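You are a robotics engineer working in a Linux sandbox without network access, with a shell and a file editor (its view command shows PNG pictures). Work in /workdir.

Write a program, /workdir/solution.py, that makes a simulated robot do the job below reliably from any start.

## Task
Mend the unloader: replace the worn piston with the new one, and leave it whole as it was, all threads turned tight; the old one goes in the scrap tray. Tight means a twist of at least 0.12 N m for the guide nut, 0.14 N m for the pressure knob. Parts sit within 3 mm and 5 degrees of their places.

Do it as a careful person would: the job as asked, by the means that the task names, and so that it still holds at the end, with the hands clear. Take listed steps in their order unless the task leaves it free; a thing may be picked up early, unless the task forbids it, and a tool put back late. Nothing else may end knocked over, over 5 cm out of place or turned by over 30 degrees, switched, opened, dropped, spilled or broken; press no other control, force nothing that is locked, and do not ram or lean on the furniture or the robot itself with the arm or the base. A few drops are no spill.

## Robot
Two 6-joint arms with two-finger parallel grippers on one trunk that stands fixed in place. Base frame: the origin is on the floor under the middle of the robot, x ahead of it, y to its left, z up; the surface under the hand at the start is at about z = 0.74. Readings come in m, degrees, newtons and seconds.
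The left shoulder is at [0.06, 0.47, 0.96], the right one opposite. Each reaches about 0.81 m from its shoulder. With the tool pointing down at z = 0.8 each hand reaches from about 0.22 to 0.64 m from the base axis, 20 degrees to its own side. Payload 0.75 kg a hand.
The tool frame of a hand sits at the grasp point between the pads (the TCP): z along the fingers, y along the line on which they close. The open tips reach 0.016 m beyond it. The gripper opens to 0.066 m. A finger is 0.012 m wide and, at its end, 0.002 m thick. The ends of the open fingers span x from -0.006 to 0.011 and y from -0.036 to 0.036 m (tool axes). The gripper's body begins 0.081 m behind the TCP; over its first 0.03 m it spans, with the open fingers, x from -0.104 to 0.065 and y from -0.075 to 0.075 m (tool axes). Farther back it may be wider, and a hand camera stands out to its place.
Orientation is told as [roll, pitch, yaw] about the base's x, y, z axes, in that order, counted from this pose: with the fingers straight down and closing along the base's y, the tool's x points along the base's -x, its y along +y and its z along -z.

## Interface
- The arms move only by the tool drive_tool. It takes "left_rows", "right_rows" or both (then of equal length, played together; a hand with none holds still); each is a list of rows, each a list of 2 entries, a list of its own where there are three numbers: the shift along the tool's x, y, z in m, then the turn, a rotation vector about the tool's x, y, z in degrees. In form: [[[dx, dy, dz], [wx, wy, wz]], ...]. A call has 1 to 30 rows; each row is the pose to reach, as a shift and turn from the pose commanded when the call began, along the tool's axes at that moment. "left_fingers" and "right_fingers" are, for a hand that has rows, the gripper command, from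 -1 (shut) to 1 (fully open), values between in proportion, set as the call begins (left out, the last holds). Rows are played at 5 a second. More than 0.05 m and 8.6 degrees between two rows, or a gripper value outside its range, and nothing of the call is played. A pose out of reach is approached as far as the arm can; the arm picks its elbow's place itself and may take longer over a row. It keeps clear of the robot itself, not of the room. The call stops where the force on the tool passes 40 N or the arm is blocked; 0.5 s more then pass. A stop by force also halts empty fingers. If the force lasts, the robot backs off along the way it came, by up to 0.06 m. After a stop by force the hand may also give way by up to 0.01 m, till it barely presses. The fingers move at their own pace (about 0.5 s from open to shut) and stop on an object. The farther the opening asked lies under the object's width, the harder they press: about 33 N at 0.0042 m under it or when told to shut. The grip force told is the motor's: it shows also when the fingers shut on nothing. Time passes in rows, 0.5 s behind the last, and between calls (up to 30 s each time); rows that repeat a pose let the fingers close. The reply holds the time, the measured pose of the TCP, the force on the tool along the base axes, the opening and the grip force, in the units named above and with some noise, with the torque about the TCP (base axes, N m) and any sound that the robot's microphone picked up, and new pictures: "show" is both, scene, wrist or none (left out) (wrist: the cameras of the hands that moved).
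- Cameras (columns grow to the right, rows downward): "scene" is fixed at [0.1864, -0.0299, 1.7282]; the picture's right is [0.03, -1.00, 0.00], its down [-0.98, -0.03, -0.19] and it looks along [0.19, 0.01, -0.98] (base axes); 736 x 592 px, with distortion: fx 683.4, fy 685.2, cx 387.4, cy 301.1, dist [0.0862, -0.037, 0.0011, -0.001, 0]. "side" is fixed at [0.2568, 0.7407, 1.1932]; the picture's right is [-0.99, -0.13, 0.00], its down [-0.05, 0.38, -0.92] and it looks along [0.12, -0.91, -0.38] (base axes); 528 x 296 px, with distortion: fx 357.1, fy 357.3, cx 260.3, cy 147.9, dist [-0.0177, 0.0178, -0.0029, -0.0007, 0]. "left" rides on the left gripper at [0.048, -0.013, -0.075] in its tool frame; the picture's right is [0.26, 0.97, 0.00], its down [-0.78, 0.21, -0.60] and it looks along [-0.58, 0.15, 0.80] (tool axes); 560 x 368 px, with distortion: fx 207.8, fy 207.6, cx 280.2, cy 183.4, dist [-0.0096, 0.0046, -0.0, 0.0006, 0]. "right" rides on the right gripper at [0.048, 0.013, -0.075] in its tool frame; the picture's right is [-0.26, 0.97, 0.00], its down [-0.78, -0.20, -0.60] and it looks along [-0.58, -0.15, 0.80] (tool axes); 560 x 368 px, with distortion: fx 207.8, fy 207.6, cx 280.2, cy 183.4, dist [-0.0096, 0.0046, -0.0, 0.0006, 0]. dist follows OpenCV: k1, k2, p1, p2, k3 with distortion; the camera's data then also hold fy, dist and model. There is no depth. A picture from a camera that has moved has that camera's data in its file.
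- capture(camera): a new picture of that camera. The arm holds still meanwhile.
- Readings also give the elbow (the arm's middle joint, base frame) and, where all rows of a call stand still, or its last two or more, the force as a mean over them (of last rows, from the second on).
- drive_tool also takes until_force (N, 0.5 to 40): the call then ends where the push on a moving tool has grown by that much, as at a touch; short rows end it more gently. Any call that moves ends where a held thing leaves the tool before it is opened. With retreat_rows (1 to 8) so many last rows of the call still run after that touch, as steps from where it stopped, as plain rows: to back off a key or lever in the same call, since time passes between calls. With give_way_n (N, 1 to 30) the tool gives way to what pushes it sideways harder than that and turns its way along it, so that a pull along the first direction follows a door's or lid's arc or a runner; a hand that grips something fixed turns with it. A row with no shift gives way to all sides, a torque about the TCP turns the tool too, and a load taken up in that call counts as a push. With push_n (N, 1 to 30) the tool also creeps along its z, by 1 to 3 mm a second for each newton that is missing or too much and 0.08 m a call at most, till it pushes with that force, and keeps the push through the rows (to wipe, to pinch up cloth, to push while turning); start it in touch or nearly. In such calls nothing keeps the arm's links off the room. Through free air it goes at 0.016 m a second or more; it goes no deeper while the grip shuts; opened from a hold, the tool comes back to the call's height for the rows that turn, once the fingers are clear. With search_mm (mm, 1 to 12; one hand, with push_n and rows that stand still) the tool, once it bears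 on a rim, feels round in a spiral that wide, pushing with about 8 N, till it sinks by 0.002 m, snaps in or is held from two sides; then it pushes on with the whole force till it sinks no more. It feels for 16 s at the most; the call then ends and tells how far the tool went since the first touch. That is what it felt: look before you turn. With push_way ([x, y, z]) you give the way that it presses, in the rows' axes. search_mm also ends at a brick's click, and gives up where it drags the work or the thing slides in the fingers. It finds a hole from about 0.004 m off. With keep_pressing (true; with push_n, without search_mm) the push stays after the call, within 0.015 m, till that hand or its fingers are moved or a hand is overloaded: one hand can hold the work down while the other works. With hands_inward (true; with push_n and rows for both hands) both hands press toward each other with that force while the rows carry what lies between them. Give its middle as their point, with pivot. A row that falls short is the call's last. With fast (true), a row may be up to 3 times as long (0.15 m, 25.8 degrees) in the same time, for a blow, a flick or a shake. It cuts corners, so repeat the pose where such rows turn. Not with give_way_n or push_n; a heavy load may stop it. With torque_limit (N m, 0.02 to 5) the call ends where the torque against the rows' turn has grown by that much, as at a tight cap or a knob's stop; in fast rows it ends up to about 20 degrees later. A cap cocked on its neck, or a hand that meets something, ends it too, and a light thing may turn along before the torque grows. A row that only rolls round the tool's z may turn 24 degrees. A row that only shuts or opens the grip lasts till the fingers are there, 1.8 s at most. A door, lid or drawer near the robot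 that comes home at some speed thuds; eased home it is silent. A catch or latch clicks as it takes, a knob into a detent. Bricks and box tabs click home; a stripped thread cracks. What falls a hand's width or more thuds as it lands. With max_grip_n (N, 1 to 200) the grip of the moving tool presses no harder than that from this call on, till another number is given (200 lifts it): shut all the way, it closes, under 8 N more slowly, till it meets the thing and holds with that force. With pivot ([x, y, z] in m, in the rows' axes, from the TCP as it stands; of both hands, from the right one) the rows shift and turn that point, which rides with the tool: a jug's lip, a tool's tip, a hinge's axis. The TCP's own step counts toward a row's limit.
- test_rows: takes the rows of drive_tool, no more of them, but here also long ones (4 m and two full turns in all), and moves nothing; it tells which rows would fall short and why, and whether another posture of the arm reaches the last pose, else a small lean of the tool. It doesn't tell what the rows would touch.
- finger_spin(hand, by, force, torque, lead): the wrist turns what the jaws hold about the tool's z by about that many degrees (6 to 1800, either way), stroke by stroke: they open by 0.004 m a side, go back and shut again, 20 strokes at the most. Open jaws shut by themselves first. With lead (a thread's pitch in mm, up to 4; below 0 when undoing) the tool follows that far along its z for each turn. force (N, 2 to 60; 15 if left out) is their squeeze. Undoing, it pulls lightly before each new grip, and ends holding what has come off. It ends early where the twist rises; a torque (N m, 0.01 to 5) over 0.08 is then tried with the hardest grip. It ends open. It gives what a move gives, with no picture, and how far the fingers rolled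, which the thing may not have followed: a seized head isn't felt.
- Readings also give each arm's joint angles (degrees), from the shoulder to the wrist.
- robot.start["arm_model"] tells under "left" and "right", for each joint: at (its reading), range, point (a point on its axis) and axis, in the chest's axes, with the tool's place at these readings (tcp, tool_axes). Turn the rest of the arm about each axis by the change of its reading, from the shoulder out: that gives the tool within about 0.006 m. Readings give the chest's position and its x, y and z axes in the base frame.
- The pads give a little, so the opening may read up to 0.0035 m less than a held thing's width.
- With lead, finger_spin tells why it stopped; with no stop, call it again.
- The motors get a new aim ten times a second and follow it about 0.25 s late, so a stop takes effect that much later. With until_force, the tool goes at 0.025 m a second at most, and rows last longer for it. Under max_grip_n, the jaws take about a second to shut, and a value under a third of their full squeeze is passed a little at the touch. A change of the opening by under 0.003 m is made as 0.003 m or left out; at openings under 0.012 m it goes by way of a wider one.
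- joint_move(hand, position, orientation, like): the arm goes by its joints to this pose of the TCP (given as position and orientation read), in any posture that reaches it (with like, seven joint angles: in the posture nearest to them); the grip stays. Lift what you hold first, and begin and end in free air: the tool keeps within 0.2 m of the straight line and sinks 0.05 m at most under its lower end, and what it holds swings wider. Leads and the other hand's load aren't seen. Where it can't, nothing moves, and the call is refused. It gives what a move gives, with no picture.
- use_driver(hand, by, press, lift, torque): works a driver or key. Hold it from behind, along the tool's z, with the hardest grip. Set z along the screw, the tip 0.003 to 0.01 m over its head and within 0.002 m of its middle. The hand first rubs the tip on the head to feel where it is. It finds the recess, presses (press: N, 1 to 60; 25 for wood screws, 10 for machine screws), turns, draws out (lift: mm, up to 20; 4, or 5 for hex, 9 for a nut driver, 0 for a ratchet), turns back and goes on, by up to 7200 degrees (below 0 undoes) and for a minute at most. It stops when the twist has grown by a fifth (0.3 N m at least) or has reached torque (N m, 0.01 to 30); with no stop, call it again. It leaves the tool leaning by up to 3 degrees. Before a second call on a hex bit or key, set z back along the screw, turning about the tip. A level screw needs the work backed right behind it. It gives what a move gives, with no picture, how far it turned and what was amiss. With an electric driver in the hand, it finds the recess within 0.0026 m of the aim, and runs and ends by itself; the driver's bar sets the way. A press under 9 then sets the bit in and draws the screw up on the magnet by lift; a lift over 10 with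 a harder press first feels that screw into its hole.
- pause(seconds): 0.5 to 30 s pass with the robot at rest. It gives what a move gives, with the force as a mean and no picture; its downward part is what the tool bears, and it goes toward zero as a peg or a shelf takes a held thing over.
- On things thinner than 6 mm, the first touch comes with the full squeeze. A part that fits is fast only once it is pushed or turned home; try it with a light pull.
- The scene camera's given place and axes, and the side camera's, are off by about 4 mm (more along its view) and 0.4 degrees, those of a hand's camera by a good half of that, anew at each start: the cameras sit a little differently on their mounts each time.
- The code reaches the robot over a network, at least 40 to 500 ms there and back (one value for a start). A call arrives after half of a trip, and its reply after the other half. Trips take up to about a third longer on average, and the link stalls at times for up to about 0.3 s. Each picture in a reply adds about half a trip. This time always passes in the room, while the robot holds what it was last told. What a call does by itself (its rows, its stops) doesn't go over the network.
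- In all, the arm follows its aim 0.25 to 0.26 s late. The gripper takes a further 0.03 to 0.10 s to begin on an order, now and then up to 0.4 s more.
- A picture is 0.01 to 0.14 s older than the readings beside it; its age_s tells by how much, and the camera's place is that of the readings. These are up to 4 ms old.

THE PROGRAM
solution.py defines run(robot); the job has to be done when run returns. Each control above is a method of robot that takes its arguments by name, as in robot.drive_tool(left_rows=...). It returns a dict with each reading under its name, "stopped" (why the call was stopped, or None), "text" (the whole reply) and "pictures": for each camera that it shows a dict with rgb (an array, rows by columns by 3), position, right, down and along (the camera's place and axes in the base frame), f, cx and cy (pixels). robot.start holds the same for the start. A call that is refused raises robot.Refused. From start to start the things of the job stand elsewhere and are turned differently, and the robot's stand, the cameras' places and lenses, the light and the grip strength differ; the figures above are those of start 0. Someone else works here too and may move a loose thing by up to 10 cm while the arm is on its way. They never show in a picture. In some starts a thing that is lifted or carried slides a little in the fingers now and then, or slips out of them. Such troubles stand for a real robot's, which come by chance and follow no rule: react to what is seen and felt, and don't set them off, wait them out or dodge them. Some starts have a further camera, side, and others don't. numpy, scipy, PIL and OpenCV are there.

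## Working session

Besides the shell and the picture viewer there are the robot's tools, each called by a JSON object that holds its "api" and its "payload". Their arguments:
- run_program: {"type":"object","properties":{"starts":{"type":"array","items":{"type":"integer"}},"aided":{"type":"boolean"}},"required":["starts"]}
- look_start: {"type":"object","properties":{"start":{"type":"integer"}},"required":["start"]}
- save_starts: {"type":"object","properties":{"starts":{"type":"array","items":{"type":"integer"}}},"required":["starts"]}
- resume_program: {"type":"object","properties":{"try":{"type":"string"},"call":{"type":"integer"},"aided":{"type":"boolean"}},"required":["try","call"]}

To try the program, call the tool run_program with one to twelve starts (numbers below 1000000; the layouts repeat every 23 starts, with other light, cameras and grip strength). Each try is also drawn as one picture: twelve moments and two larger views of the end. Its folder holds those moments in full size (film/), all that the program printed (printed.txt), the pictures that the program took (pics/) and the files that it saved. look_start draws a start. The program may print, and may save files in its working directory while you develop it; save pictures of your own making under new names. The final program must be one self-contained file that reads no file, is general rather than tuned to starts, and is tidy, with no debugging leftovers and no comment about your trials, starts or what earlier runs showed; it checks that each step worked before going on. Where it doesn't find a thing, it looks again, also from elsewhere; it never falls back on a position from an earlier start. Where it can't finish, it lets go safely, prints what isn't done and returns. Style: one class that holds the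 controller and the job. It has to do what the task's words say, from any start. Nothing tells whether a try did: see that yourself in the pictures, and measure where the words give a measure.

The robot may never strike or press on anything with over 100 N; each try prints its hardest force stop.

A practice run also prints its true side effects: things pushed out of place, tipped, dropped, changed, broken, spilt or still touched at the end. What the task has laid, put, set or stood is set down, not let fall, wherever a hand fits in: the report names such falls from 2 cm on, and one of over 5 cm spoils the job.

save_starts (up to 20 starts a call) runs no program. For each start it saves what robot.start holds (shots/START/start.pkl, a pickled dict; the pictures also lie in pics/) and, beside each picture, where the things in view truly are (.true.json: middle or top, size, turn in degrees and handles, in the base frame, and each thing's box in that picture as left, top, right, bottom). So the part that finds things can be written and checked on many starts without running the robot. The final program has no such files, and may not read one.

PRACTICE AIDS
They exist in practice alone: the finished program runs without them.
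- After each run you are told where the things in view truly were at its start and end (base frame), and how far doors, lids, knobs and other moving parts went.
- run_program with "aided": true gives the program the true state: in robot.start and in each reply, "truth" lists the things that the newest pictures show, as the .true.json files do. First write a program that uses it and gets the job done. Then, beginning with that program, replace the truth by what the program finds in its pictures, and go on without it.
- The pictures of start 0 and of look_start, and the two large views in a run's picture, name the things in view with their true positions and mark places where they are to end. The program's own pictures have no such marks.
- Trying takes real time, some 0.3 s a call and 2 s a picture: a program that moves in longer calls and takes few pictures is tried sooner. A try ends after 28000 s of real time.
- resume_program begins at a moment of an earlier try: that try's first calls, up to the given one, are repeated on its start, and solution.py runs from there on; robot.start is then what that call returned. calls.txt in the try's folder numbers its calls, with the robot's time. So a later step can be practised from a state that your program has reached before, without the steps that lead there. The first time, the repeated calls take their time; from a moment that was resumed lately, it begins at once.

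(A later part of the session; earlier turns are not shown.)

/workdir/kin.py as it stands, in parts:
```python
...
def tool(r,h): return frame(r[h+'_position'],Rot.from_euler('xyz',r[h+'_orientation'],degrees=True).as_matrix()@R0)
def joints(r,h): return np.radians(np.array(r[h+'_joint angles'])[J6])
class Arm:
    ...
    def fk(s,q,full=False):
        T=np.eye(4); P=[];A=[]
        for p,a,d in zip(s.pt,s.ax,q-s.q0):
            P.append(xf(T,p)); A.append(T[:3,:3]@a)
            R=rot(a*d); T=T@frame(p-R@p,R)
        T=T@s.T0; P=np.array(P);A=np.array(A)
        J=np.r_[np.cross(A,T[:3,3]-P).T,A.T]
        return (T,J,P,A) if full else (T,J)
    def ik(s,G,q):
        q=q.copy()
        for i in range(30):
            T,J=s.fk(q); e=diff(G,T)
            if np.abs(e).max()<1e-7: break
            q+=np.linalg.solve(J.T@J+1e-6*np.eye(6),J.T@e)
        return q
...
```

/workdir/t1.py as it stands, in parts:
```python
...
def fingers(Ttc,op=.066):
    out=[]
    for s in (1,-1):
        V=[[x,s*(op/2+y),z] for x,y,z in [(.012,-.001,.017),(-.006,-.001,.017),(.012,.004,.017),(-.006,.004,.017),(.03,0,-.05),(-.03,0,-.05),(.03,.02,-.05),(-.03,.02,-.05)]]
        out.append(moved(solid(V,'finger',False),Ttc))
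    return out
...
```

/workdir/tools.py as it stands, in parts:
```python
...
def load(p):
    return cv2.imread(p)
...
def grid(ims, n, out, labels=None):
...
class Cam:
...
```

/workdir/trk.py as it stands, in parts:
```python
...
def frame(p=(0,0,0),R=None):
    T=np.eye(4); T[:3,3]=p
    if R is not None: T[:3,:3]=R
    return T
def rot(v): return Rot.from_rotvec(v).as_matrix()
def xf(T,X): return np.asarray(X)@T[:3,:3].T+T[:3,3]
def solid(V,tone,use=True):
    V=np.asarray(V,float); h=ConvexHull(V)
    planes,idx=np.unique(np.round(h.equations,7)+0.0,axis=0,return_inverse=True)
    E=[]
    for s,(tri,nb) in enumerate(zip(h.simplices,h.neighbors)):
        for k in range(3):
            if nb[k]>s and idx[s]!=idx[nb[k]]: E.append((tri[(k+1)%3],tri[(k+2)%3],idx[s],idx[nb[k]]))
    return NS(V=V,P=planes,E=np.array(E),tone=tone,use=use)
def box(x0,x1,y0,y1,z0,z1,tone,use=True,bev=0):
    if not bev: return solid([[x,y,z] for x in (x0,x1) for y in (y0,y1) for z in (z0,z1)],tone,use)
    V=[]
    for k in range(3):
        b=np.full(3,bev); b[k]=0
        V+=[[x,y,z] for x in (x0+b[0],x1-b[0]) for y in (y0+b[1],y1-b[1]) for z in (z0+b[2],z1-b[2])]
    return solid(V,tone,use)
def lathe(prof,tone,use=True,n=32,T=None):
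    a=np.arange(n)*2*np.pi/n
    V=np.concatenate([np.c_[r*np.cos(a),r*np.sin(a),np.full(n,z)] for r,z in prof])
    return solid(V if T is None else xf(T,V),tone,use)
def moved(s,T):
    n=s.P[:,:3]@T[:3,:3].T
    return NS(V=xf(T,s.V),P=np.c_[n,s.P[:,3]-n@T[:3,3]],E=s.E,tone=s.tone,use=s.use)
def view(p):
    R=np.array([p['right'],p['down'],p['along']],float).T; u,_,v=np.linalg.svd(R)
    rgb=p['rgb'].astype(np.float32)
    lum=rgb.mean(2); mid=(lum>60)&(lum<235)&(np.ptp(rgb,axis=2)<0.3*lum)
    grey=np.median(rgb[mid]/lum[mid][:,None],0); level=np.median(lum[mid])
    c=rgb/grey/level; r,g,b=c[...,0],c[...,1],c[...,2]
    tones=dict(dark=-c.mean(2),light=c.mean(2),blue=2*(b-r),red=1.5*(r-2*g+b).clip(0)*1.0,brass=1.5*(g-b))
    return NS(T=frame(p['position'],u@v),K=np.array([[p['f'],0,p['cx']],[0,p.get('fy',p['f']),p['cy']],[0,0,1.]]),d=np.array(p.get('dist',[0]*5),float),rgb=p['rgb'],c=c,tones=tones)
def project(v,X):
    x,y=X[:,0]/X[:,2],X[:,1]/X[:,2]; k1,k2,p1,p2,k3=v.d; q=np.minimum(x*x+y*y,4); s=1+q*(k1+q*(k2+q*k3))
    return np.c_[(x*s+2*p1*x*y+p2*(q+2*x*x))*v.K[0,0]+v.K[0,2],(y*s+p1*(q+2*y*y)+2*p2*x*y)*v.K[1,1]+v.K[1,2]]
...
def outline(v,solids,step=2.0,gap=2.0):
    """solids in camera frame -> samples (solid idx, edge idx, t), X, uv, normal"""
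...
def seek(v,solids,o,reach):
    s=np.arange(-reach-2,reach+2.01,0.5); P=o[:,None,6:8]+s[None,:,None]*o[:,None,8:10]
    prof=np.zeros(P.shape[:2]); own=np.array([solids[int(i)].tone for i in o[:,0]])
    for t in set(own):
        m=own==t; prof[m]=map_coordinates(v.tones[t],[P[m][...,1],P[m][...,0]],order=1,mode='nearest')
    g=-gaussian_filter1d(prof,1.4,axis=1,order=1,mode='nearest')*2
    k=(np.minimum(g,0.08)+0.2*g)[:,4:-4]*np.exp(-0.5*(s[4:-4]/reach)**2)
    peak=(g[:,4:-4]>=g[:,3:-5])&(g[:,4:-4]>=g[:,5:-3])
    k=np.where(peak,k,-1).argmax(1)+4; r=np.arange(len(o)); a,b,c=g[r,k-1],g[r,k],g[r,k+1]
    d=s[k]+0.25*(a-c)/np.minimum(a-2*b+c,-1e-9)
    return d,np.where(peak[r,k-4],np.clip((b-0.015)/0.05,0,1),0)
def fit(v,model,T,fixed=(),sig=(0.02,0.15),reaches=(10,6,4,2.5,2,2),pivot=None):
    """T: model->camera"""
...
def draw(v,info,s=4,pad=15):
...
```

View /workdir/v/a.png

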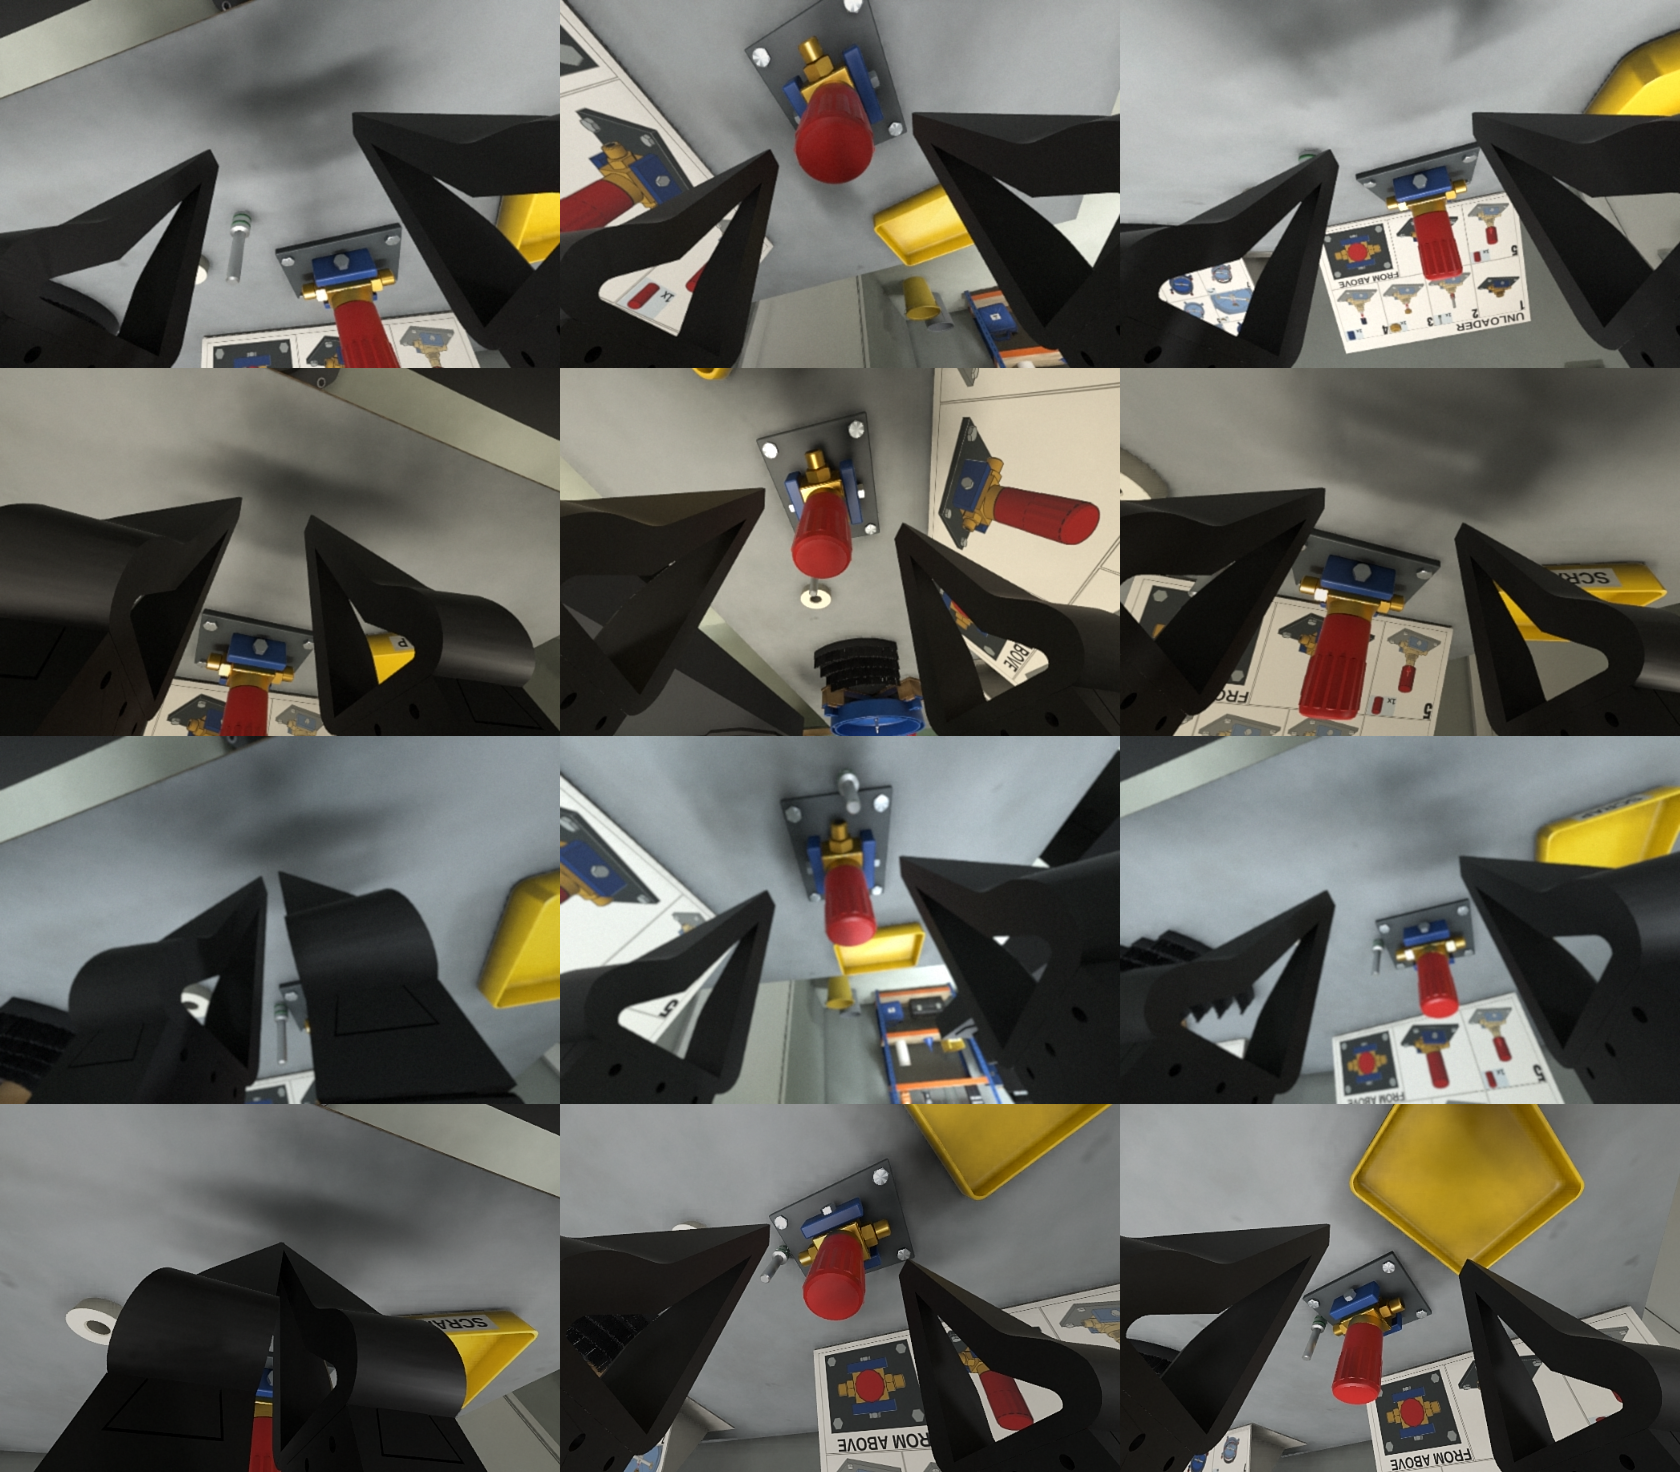

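```bash
cd /workdir; python3 - <<'E'
import re
s=open('trk.py').read()
s=s.replace("d=s[k]+0.25*(a-c)/np.minimum(a-2*b+c,-1e-9)","d=s[k]+np.clip(0.25*(a-c)/np.minimum(a-2*b+c,-1e-9),-.5,.5)")
s+='''
def coarse(v,model,T,fixed=(),span=0.14,step=0.008,best=3):
    S=[moved(s,T) for s in model]+list(fixed); o=outline(v,S,3.0); o=o[o[:,0]<len(model)]
    if len(o)<8: return [T]
    own=np.array([S[int(i)].tone for i in o[:,0]]); g=np.arange(-span,span+1e-9,step)
    W=np.stack(np.meshgrid(g,g),-1).reshape(-1,2); Rs=Rot.from_rotvec(np.c_[W,np.zeros(len(W))]).as_matrix()
    score=np.zeros(len(W)); h,w=v.rgb.shape[:2]
    for t in set(own):
        m=own==t; b=cv2.GaussianBlur(v.tones[t],(0,0),2.0); gy,gx=np.gradient(b)
        uv=project(v,np.einsum('kij,nj->kni',Rs,o[m,3:6]).reshape(-1,3)).round().astype(int).reshape(len(W),-1,2)
        x,y=uv[...,0].clip(0,w-1),uv[...,1].clip(0,h-1)
        e=-(gx[y,x]*o[m,8]+gy[y,x]*o[m,9])/(np.hypot(gx[y,x],gy[y,x])+0.02)
        score+=(np.sign(e)*e**2*(x==uv[...,0])*(y==uv[...,1])).sum(1)
    out=[]
    for _ in range(best):
        k=score.argmax(); out.append(frame(R=Rs[k])@T); score[np.linalg.norm(W-W[k],axis=1)<0.03]=-1e9
    return out
'''
open('trk.py','w').write(s)
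E
cat > t3.py <<'E'
from kin import *
from trk import *
from t1 import fingers
import time
G=dict(px=.051,py=.064,ph=.006,jx0=.020,jx1=.032,jy=.029,jh=.030,bx=.020,by=.0225,bh=.038,kr=.020,kr0=.019,kz=.118,kc=.003,kz1=.078,kz0=.052,fz=.022,fr=.008,fy=.048,hr=.012,hy=.035,bolx=.041,boly=.054,bolr=.007,bolh=.011)
def valve(g):
    g=NS(**g); Ty=frame((0,0,g.fz),rot([np.pi/2,0,0]))
    return [box(-g.px,g.px,-g.py,g.py,0,g.ph,'dark'),box(g.jx0,g.jx1,-g.jy,g.jy,g.ph,g.jh,'blue'),box(-g.jx1,-g.jx0,-g.jy,g.jy,g.ph,g.jh,'blue'),
      box(-g.bx,g.bx,-g.by,g.by,g.ph,g.bh,'brass'),lathe([(g.hr,-g.hy),(g.hr,g.hy)],'brass',True,6,Ty@frame(R=rot([0,0,0]))),lathe([(g.fr,-g.fy),(g.fr,g.fy)],'brass',True,16,Ty),
      lathe([(.02,.03),(.02,.052)],'brass',False),box(-.039,.039,-.008,.008,.011,.025,'light',False),
      lathe([(g.kr0,g.kz0),(g.kr0,g.kz1)],'red'),lathe([(g.kr,g.kz1),(g.kr,g.kz-g.kc),(g.kr-g.kc,g.kz)],'red')]+[lathe([(g.bolr,g.ph),(g.bolr,g.bolh)],'light',True,12,frame((a*g.bolx,b*g.boly,0))) for a in(1,-1) for b in (1,-1)]
if __name__=='__main__':
  D=[]; M=valve(G)
  for run,h in (('004_start0','right'),('004_start1','left'),('004_start17','right'),('004_start16','left')):
    log=pickle.load(open(f'runs/{run}/log.pkl','rb')); st=log[0][2]
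    k=np.array([t for t in st['truth'] if t['name']=='pressure knob'][0]['centre']); k[2]=.74; W=frame(k)
    for n,(name,kw,r) in enumerate(log):
        if kw.get('show')!='wrist' or n<21: continue
        v=view(r['pictures'][h]); Tt=tool(r,h); F=fingers(np.linalg.inv(v.T)@Tt)
        res=[fit(v,M,T,F,reaches=(6,4,2.5,2)) for T in coarse(v,M,np.linalg.inv(v.T)@W,F,best=2)]
        T,info=max(res,key=lambda a:a[1].n)
        D.append(dict(run=run,h=h,n=n,T=T,W=W,Tt=Tt,q=joints(r,h),share=info.share,pic=r['pictures'][h]))
    print(run,[round(d['share'],2) for d in D if d['run']==run])
  pickle.dump(D,open('views.pkl','wb'))
E
time python3 t3.py
```

```text
004_start0 [np.float64(0.67), np.float64(0.69), np.float64(0.65), np.float64(0.66), np.float64(0.68), np.float64(0.7), np.float64(0.66), np.float64(0.67), np.float64(0.7), np.float64(0.79), np.float64(0.62), np.float64(0.73), np.float64(0.66), np.float64(0.71), np.float64(0.61), np.float64(0.75), np.float64(0.66), np.float64(0.69), np.float64(0.68), np.float64(0.65), np.float64(0.71), np.float64(0.77), np.float64(0.69), np.float64(0.75), np.float64(0.62), np.float64(0.7), np.float64(0.67), np.float64(0.68), np.float64(0.62), np.float64(0.67), np.float64(0.63), np.float64(0.65), np.float64(0.63), np.float64(0.66), np.float64(0.67), np.float64(0.68), np.float64(0.7), np.float64(0.56), np.float64(0.5), np.float64(0.58), np.float64(0.69), np.float64(0.67), np.float64(0.68), np.float64(0.7)]
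004_start1 [np.float64(0.69), np.float64(0.68), np.float64(0.68), np.float64(0.69), np.float64(0.68), np.float64(0.66), np.float64(0.64), np.float64(0.7), np.float64(0.69), np.float64(0.71), np.float64(0.65), np.float64(0.73), np.float64(0.71), np.float64(0.67), np.float64(0.58), np.float64(0.72), np.float64(0.64), np.float64(0.67), np.float64(0.63), np.float64(0.65), np.float64(0.72), np.float64(0.73), np.float64(0.73), np.float64(0.72), np.float64(0.68), np.float64(0.66), np.float64(0.65), np.float64(0.66), np.float64(0.65), np.float64(0.71), np.float64(0.69), np.float64(0.69), np.float64(0.67), np.float64(0.71), np.float64(0.66), np.float64(0.68), np.float64(0.66), np.float64(0.52), np.float64(0.42), np.float64(0.54), np.float64(0.68), np.float64(0.68), np.float64(0.67), np.float64(0.71)]
004_start17 [np.float64(0.62), np.float64(0.63), np.float64(0.66), np.float64(0.6), np.float64(0.6), np.float64(0.64), np.float64(0.6), np.float64(0.63), np.float64(0.68), np.float64(0.74), np.float64(0.61), np.float64(0.72), np.float64(0.67), np.float64(0.67), np.float64(0.56), np.float64(0.66), np.float64(0.62), np.float64(0.6), np.float64(0.61), np.float64(0.6), np.float64(0.72), np.float64(0.75), np.float64(0.67), np.float64(0.69), np.float64(0.6), np.float64(0.65), np.float64(0.6), np.float64(0.61), np.float64(0.57), np.float64(0.61), np.float64(0.64), np.float64(0.62), np.float64(0.6), np.float64(0.6), np.float64(0.61), np.float64(0.6), np.float64(0.63), np.float64(0.57), np.float64(0.57), np.float64(0.56), np.float64(0.63), np.float64(0.61), np.float64(0.65), np.float64(0.65)]
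004_start16 [np.float64(0.64), np.float64(0.69), np.float64(0.63), np.float64(0.67), np.float64(0.64), np.float64(0.69), np.float64(0.67), np.float64(0.71), np.float64(0.73), np.float64(0.71), np.float64(0.69), np.float64(0.7), np.float64(0.72), np.float64(0.68), np.float64(0.58), np.float64(0.73), np.float64(0.63), np.float64(0.66), np.float64(0.69), np.float64(0.66), np.float64(0.73), np.float64(0.78), np.float64(0.76), np.float64(0.75), np.float64(0.7), np.float64(0.65), np.float64(0.67), np.float64(0.69), np.float64(0.68), np.float64(0.73), np.float64(0.66), np.float64(0.72), np.float64(0.7), np.float64(0.7), np.float64(0.66), np.float64(0.73), np.float64(0.7), np.float64(0.53), np.float64(0.49), np.float64(0.55), np.float64(0.74), np.float64(0.68), np.float64(0.67), np.float64(0.72)]
real	0m44.826s
user	0m42.875s
sys	0m0.883s
```

```bash
cd /workdir; cat > t4.py <<'E'
from kin import *
from trk import *
from t1 import fingers
from t3 import G, valve
import sys
D=pickle.load(open('views.pkl','rb'))
for d in D: d['v']=view(d['pic']); d['F']=fingers(np.linalg.inv(d['v'].T)@d['Tt'])
keys=[k for k in G if k not in('py','kz0','kz1')]; tones=['dark','blue','brass','red','light']; runs=sorted(set(d['run'] for d in D))
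bias=np.zeros((4,5))
for it in range(7):
    M=valve(G); dM=[valve({**G,k:G[k]+1e-5}) for k in keys]
    N=len(keys)+20; H=np.eye(N)*1e-3; H[:len(keys),:len(keys)]*=1e7; b=np.zeros(N); tot=[]
    H[len(keys):,len(keys):]+=np.eye(20)*10; b[len(keys):]+=10*bias.ravel()
    for d in D:
        v=d['v']; S=[moved(s,d['T']) for s in M]+d['F']; o=outline(v,S); o=o[o[:,0]<len(M)]
        reach=3 if it<3 else 2
        dd,w0=seek(v,S,o,reach); si=o[:,0].astype(int); ei=o[:,1].astype(int); t=o[:,2:3]
        E=np.array([M[a].E[e,:2] for a,e in zip(si,ei)]); off=np.cumsum([0]+[len(s.V) for s in M])[si]
        def pts(M): V=np.concatenate([s.V for s in M]); return V[off+E[:,0]]*(1-t)+V[off+E[:,1]]*t
        f=lambda T,X:np.sum(project(v,xf(T,X))*o[:,8:10],1)
        X=pts(M); f0=f(d['T'],X); ti=np.array([tones.index(M[a].tone) for a in si])+5*runs.index(d['run'])
        r=bias.ravel()[ti]-dd
        Jg=np.c_[np.stack([(f(d['T'],pts(m))-f0)/1e-5 for m in dM],1),np.eye(20)[ti]]
        Jp=np.stack([(f(d['T']@frame(e[:3]*1e-6,rot(e[3:]*1e-6)),X)-f0)/1e-6 for e in np.eye(6)],1)
        w=w0/(1+(r/(reach/3))**2)**2
        A=Jp.T@(Jp*w[:,None]); B=Jp.T@(Jg*w[:,None]); c=Jp.T@(w*r)
        H+=Jg.T@(Jg*w[:,None])-B.T@np.linalg.solve(A,B); b+=Jg.T@(w*r)-B.T@np.linalg.solve(A,c); d['abc']=(A,B,c); tot.append(r[w0>.3])
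    x=-np.linalg.solve(H,b)
    for k,dx in zip(keys,x): G[k]+=dx
    bias+=x[len(keys):].reshape(4,5)
    for d in D:
        A,B,c=d['abc']; e=-np.linalg.solve(A,c+B@x); d['T']=d['T']@frame(e[:3],rot(e[3:]))
    r=np.concatenate(tot); print(it,np.median(np.abs(r)),(np.abs(r)<1).mean())
print({k:round(float(v)*1000,2) for k,v in G.items()}); print(bias)
M=valve(G); ims=[]
for d in D[::15]:
    T,info=fit(d['v'],M,d['T'],d['F'],reaches=(2,)); ims.append(draw(d['v'],info,3,6))
grid(ims[:12],4,'v/a.png')
for d in D: d.pop('v'); d.pop('F')
pickle.dump((G,D),open('views2.pkl','wb'))
E
time python3 t4.py
```

```text
0 0.4249198700420891 0.7018818051749642
1 0.29760384671994927 0.8261308064875514
2 0.26507153246555815 0.8756048036201195
3 0.2466528528048777 0.9131430877709457
4 0.238715257761612 0.9145146927871772
5 0.2361263960222021 0.9150404427921561
6 0.23470597059339166 0.9166349629066007
{'px': 51.29, 'py': 64.0, 'ph': 8.94, 'jx0': 19.37, 'jx1': 32.09, 'jy': 29.16, 'jh': 33.41, 'bx': 19.04, 'by': 21.89, 'bh': 39.26, 'kr': 20.06, 'kr0': 19.38, 'kz': 116.33, 'kc': 4.02, 'kz1': 78.0, 'kz0': 52.0, 'fz': 26.19, 'fr': 7.37, 'fy': 46.63, 'hr': 12.03, 'hy': 32.87, 'bolx': 40.12, 'boly': 52.91, 'bolr': 7.03, 'bolh': 14.12}
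[[-0.6744 -0.2824 -0.0953  0.4475 -0.9469]
 [-0.6355 -0.2173 -0.1099  0.4603 -0.9905]
 [-0.7448 -0.2423 -0.1022  0.5237 -1.0379]
 [-0.5501 -0.1931 -0.154   0.3128 -0.8552]]
real	0m32.803s
user	0m43.655s
sys	0m1.589s
```

View /workdir/v/a.png

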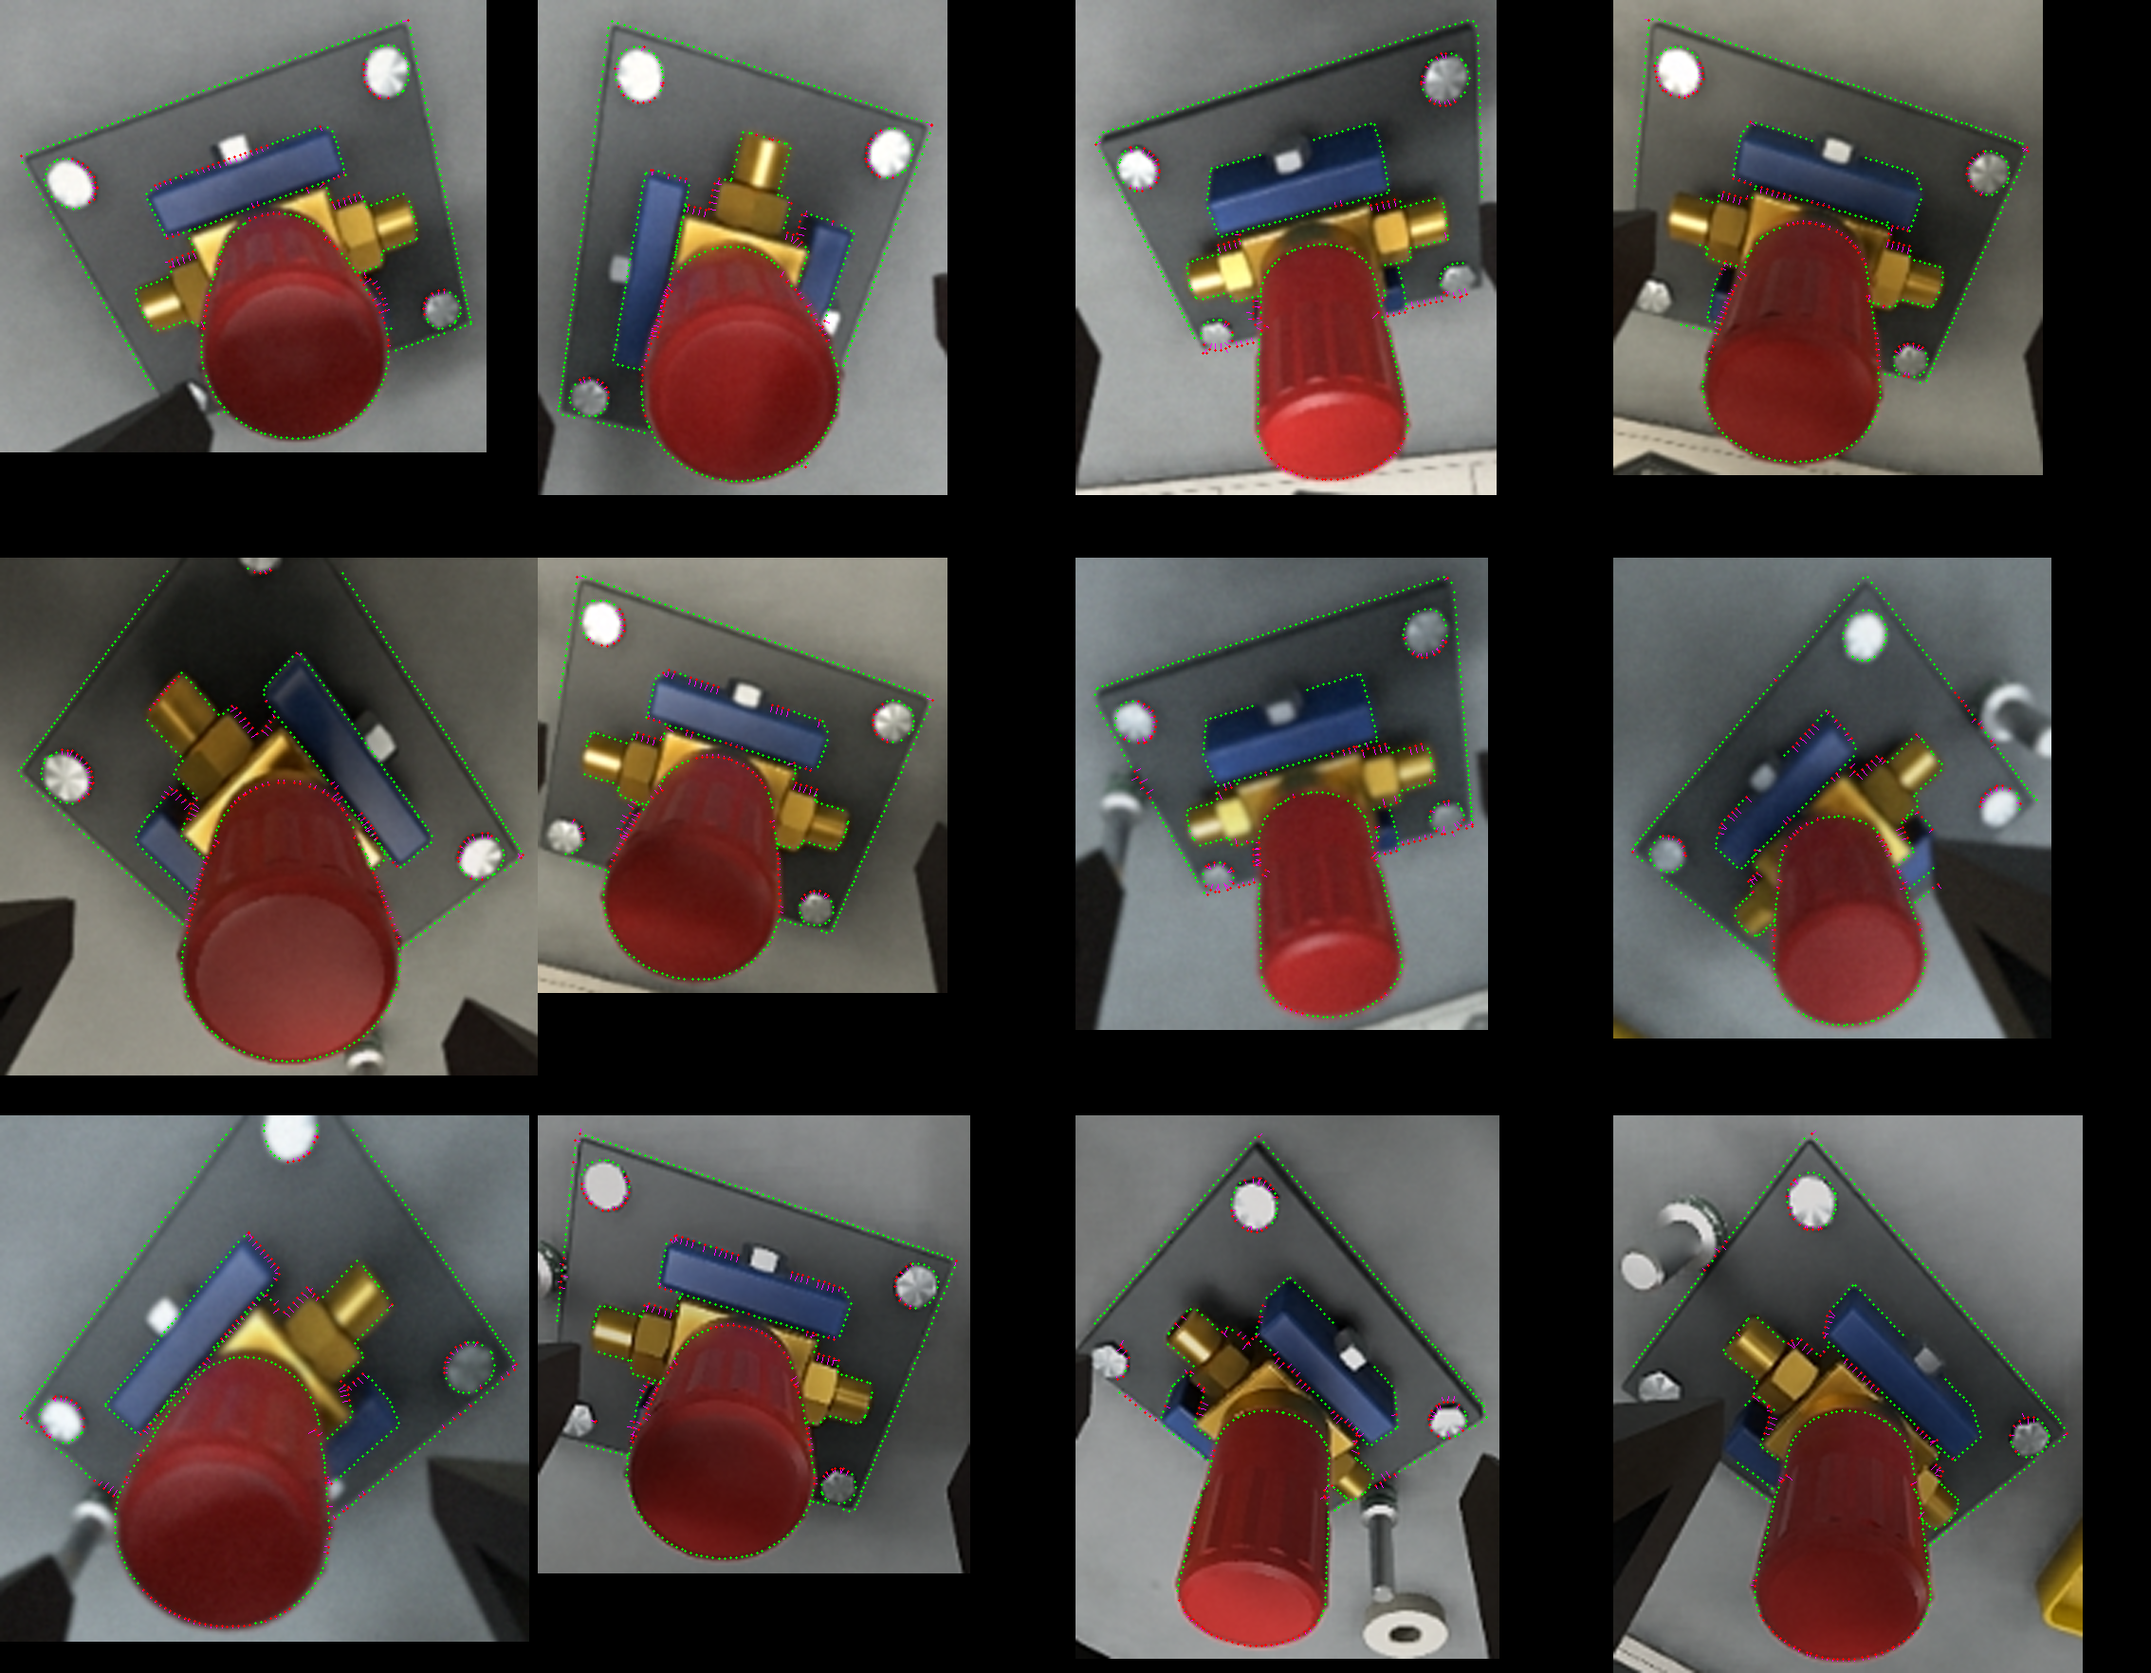

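```bash
cd /workdir; sed -i "s/^keys=\[k for k in G if k not in('py','kz0','kz1')\]/G.update(px=.052,py=.065,ph=.008,jh=.034,bh=.040,fz=.026,bolx=.041,boly=.054,bolh=.014,jy=.030,kr=.0205,kr0=.0197,kc=.004,hy=.0335,fy=.0475,fr=.0075)\nkeys=[k for k in G if k not in('py','kz0','kz1','ph','kz')]/" t4.py; python3 t4.py | tail -6
cat > t5.py <<'E'
from kin import *
from scipy.optimize import least_squares
G,D=pickle.load(open('views2.pkl','rb'))
np.set_printoptions(precision=2,suppress=True,linewidth=220,formatter={'float':lambda x:'%6.2f'%x})
def mv(x): return frame(x[:3],rot(x[3:6]))
for run in sorted(set(d['run'] for d in D)):
    DD=[d for d in D if d['run']==run]; h=DD[0]['h']; log=pickle.load(open(f'runs/{run}/log.pkl','rb')); A=Arm(log[0][2],h)
    for d in DD:
        d['qm']=A.ik(d['Tt'],d['q']); d['Tc']=Cam(d['pic']); d['Tc']=frame(d['Tc'].p,d['Tc'].R); d['mount']=np.linalg.inv(d['Tt'])@d['Tc']
        d['true']=d['W']@np.linalg.inv(d['T']); d['dir']=np.tanh(np.degrees(d['q']-joints(log[d['n']-2][2],h)))
        T,J,P,Ax=A.fk(d['qm'],True)
        ms=[(1,(P[1]+P[2])/2,1.0),(2,(P[2]+P[4])/2,1.0),(4,(P[4]+T[:3,3])/2,1.0)]
        d['g']=np.array([sum(Ax[j]@np.cross(c-P[j],[0,0,-9.8*m]) for jj,c,m in ms if jj>=j or (j>=4 and jj==4)) for j in range(6)])
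    def res(x,mode):
        out=[]
        for d in DD:
            dq=x[:6].copy()
            if mode>=1: dq+=x[12:18]*d['g']
            if mode>=2: dq+=x[18:24]*d['dir']
            Tt=A.fk(d['qm']+dq)[0]
            if mode>=3: Tt=mv(x[24:30])@Tt
            P=Tt@mv(x[6:12])@d['mount']; tr=d['true'].copy()
            tr[:3,3]=d['W'][:3,3]+(tr[:3,3]-d['W'][:3,3])*(1+x[30])
            E=P@np.linalg.inv(tr); c=d['W'][:3,3]+[0,0,.06]
            out.append(np.r_[(xf(E,c)-c)*1000,Rot.from_matrix(E[:3,:3]).as_rotvec(degrees=True)])
        return np.array(out)
    for mode in (0,1,2,3):
        s=least_squares(lambda x:np.r_[(res(x,mode)*[2,2,2,4,4,4]).ravel(),x*np.r_[[10]*6,[100]*3,[200]*3,[50]*6,[10]*6,[30]*6,10]],np.zeros(31),loss='soft_l1')
        r=res(s.x,mode); x=s.x
        print(run,mode,'rms',r.std(0),'scale %.4f'%x[30])
        print('   off',np.degrees(x[:6]),'cam',x[6:9]*1000,np.degrees(x[9:12]),'\n   grav',np.degrees(x[12:18]),'lash',np.degrees(x[18:24]),'base',x[24:27]*1000,np.degrees(x[27:30]))
E
time python3 t5.py
```

```text
6 0.2314741938214727 0.9182234922902899
{'px': 52.07, 'py': 65.0, 'ph': 8.0, 'jx0': 19.49, 'jx1': 32.8, 'jy': 29.83, 'jh': 33.65, 'bx': 19.38, 'by': 22.24, 'bh': 39.25, 'kr': 20.64, 'kr0': 19.91, 'kz': 118.0, 'kc': 4.32, 'kz1': 78.0, 'kz0': 52.0, 'fz': 26.05, 'fr': 7.49, 'fy': 47.39, 'hr': 12.42, 'hy': 33.33, 'bolx': 40.81, 'boly': 53.82, 'bolr': 7.22, 'bolh': 13.88}
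[[-0.4695 -0.5464 -0.0788  0.1225 -1.0635]
 [-0.436  -0.4733 -0.0866  0.1301 -1.1051]
 [-0.5231 -0.5115 -0.0869  0.1945 -1.15  ]
 [-0.3525 -0.4595 -0.1499  0.0119 -0.9811]]
004_start0 0 rms [  0.55   0.96   0.70   0.21   0.28   0.09] scale 0.0063
   off [ -0.05  -0.61   0.80   1.54  -1.52   0.04] cam [ -2.97  -1.11   1.69] [ -0.16  -0.26   0.00] 
   grav [  0.00   0.00   0.00   0.00   0.00   0.00] lash [  0.00   0.00   0.00   0.00   0.00   0.00] base [  0.00   0.00   0.00] [  0.00   0.00   0.00]
004_start0 1 rms [  0.55   0.71   0.46   0.22   0.21   0.09] scale 0.0010
   off [ -0.09  -1.46  -0.30   1.60  -1.68  -0.03] cam [ -3.78  -1.18   3.77] [ -0.12  -0.13  -0.00] 
   grav [  0.00   0.06   0.33   0.63  -0.54   0.00] lash [  0.00   0.00   0.00   0.00   0.00   0.00] base [  0.00   0.00   0.00] [  0.00   0.00   0.00]
004_start0 2 rms [  0.57   0.65   0.37   0.22   0.21   0.09] scale 0.0006
   off [ -0.10  -1.30  -0.50   1.61  -1.69  -0.05] cam [ -3.81  -1.17   3.98] [ -0.10  -0.13  -0.00] 
   grav [ -0.00   0.04   0.38   0.57  -0.46   0.00] lash [  0.02   0.03  -0.00   0.01  -0.00   0.04] base [  0.00   0.00   0.00] [  0.00   0.00   0.00]
004_start0 3 rms [  0.30   0.26   0.26   0.18   0.21   0.07] scale 0.0016
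   off [ -0.37  -0.73  -0.05   1.39  -1.27  -0.46] cam [ -4.15  -1.71   0.49] [ -0.06  -0.05  -0.00] 
   grav [  0.00   0.03   0.03  -0.25  -0.38   0.00] lash [  0.00   0.00  -0.03  -0.00  -0.03   0.01] base [ -8.68   5.23  -1.99] [  0.22   0.28  -0.25]
004_start1 0 rms [  0.24   0.24   0.47   0.24   0.23   0.12] scale 0.0001
   off [ -0.74  -0.20   0.23   1.74  -0.08   1.60] cam [  0.38   3.85   0.62] [ -0.07  -0.18  -0.00] 
   grav [  0.00   0.00   0.00   0.00   0.00   0.00] lash [  0.00   0.00   0.00   0.00   0.00   0.00] base [  0.00   0.00   0.00] [  0.00   0.00   0.00]
004_start1 1 rms [  0.23   0.25   0.39   0.22   0.21   0.12] scale -0.0008
   off [ -0.75  -0.56   0.18   1.76  -0.13   1.58] cam [  0.21   3.85   1.00] [ -0.09  -0.11  -0.00] 
   grav [  0.00   0.03   0.03   0.02  -0.06   0.00] lash [  0.00   0.00   0.00   0.00   0.00   0.00] base [  0.00   0.00   0.00] [  0.00   0.00   0.00]
004_start1 2 rms [  0.23   0.25   0.38   0.22   0.21   0.11] scale -0.0011
   off [ -0.75  -0.58   0.22   1.76  -0.14   1.59] cam [  0.15   3.87   1.07] [ -0.09  -0.11  -0.00] 
   grav [ -0.00   0.04   0.02  -0.07  -0.11   0.00] lash [  0.01  -0.01  -0.01   0.00  -0.02   0.05] base [  0.00   0.00   0.00] [  0.00   0.00   0.00]
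004_start1 3 rms [  0.22   0.21   0.35   0.21   0.20   0.10] scale -0.0031
   off [ -0.55  -1.15   0.48   1.68   0.16   1.83] cam [  0.08   3.68  -1.30] [ -0.14  -0.08  -0.00] 
   grav [ -0.00   0.07  -0.02  -0.19  -0.42  -0.00] lash [  0.01  -0.02  -0.02   0.01  -0.03   0.02] base [  2.98  -3.37  -4.00] [ -0.25  -0.06  -0.03]
004_start16 0 rms [  0.27   0.28   0.37   0.23   0.24   0.08] scale 0.0015
   off [  0.53   0.39  -0.40  -1.28  -0.09   2.43] cam [ -0.68   1.58   1.24] [ -0.02  -0.25  -0.01] 
   grav [  0.00   0.00   0.00   0.00   0.00   0.00] lash [  0.00   0.00   0.00   0.00   0.00   0.00] base [  0.00   0.00   0.00] [  0.00   0.00   0.00]
004_start16 1 rms [  0.29   0.21   0.39   0.22   0.24   0.08] scale 0.0028
   off [  0.54   0.11   0.11  -1.31  -0.02   2.45] cam [ -0.58   1.57   1.37] [ -0.01  -0.22  -0.01] 
   grav [  0.00   0.03  -0.13  -0.05   0.12   0.00] lash [  0.00   0.00   0.00   0.00   0.00   0.00] base [  0.00   0.00   0.00] [  0.00   0.00   0.00]
004_start16 2 rms [  0.29   0.21   0.36   0.21   0.24   0.08] scale 0.0023
   off [  0.55   0.00   0.22  -1.31  -0.01   2.45] cam [ -0.65   1.58   1.54] [ -0.01  -0.22  -0.01] 
   grav [  0.00   0.04  -0.16  -0.22   0.13   0.00] lash [  0.01  -0.02  -0.01  -0.02  -0.01   0.02] base [ -0.00   0.00   0.00] [  0.00   0.00   0.00]
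004_start16 3 rms [  0.19   0.19   0.34   0.18   0.24   0.07] scale 0.0003
   off [  0.17  -0.54   0.26  -1.16  -0.06   2.18] cam [ -0.73   1.76   0.08] [  0.06  -0.19  -0.01] 
   grav [ -0.00   0.06  -0.05  -0.19  -0.20  -0.00] lash [  0.01  -0.02  -0.02   0.00  -0.01   0.02] base [  4.06  -1.81  -4.32] [  0.05  -0.30  -0.13]
004_start17 0 rms [  0.29   0.34   0.43   0.28   0.30   0.14] scale -0.0034
   off [ -0.04  -0.23   0.60   0.49  -1.19   1.02] cam [ -0.15   3.27  -2.05] [ -0.11  -0.46   0.00] 
   grav [  0.00   0.00   0.00   0.00   0.00   0.00] lash [  0.00   0.00   0.00   0.00   0.00   0.00] base [  0.00   0.00   0.00] [  0.00   0.00   0.00]
004_start17 1 rms [  0.29   0.27   0.36   0.28   0.28   0.15] scale -0.0056
   off [ -0.07  -0.52  -0.00   0.54  -1.35   0.98] cam [ -0.52   3.27  -1.46] [ -0.09  -0.38   0.00] 
   grav [  0.00   0.02   0.19   0.10  -0.20   0.00] lash [  0.00   0.00   0.00   0.00   0.00   0.00] base [  0.00   0.00   0.00] [  0.00   0.00   0.00]
004_start17 2 rms [  0.27   0.26   0.32   0.28   0.28   0.15] scale -0.0056
   off [ -0.08  -0.45  -0.01   0.56  -1.38   0.97] cam [ -0.52   3.28  -1.47] [ -0.08  -0.38   0.00] 
   grav [ -0.00   0.01   0.20  -0.13  -0.18   0.00] lash [  0.02   0.02  -0.00  -0.01   0.01   0.06] base [  0.00   0.00   0.00] [  0.00   0.00   0.00]
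004_start17 3 rms [  0.23   0.20   0.34   0.25   0.30   0.16] scale -0.0066
   off [ -0.40  -0.39   0.19   0.53  -1.03   0.73] cam [ -0.67   3.02  -3.96] [ -0.08  -0.31   0.00] 
   grav [ -0.00   0.03   0.09  -0.31  -0.38   0.00] lash [  0.01   0.01  -0.01  -0.01  -0.01   0.02] base [  2.35   8.06  -2.81] [  0.38  -0.29   0.05]
real	1m18.398s
user	1m17.244s
sys	0m0.247s
```

```bash
cd /workdir; cat > t6.py <<'E'
from kin import *
from trk import *
MOUNT={'004_start0':[-4.15,-1.71,0.49,-0.06,-0.05,0],'004_start1':[0.08,3.68,-1.3,-0.14,-0.08,0],'004_start16':[-0.73,1.76,0.08,0.06,-0.19,0],'004_start17':[-0.67,3.02,-3.0,-0.08,-0.31,0]}
G=dict(zt=.016,a1=.006,a2=.006,y0=0.0,t0=.002,b1=.016,b2=.016,y1=0.0,t1=.014)
def fing(g,op):
    g=NS(**g); out=[]
    for s in (1,-1):
        V=[[x,s*(op/2+y),z] for z,xs,ys in ((g.zt,(g.a1,-g.a2),(g.y0,g.y0+g.t0)),(-.02,(g.b1,-g.b2),(g.y1,g.y1+g.t1))) for x in xs for y in ys]
        out.append(solid(V,'dark'))
    return out
D=[]
for run,h in (('004_start0','right'),('004_start1','left'),('004_start17','right'),('004_start16','left')):
    log=pickle.load(open(f'runs/{run}/log.pkl','rb'))
    for n in (7,9,11,13,15,17,22,40):
        name,kw,r=log[n]; v=view(r['pictures'][h]); Tt=tool(r,h); m=np.array(MOUNT[run])
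        T=np.linalg.inv(frame(m[:3]/1000,rot(np.radians(m[3:])))@np.linalg.inv(Tt)@v.T)
        D.append(dict(run=run,v=v,T=T,op=r[h+'_opening']))
if __name__=='__main__':
  ims=[]
  for d in D[:5]+D[8:11]+D[16:18]+D[24:26]:
    im=cv2.resize((255*(d['v'].rgb[...,::-1]/255.)**0.5).astype(np.uint8),None,fx=2,fy=2)
    for s in fing(G,d['op']):
        uv=project(d['v'],xf(d['T'],s.V))*2+.5
        for e in s.E: cv2.line(im,tuple(uv[e[0]].round().astype(int)),tuple(uv[e[1]].round().astype(int)),(0,255,0),1)
    ims.append(im[160:560,260:900]); print(d['op'])
  grid(ims,3,'v/a.png')
E
python3 t6.py
```

```text
0.066
0.05
0.033
0.017
0.008
0.0659
0.05
0.0331
0.0659
0.0499
0.066
0.0502
```

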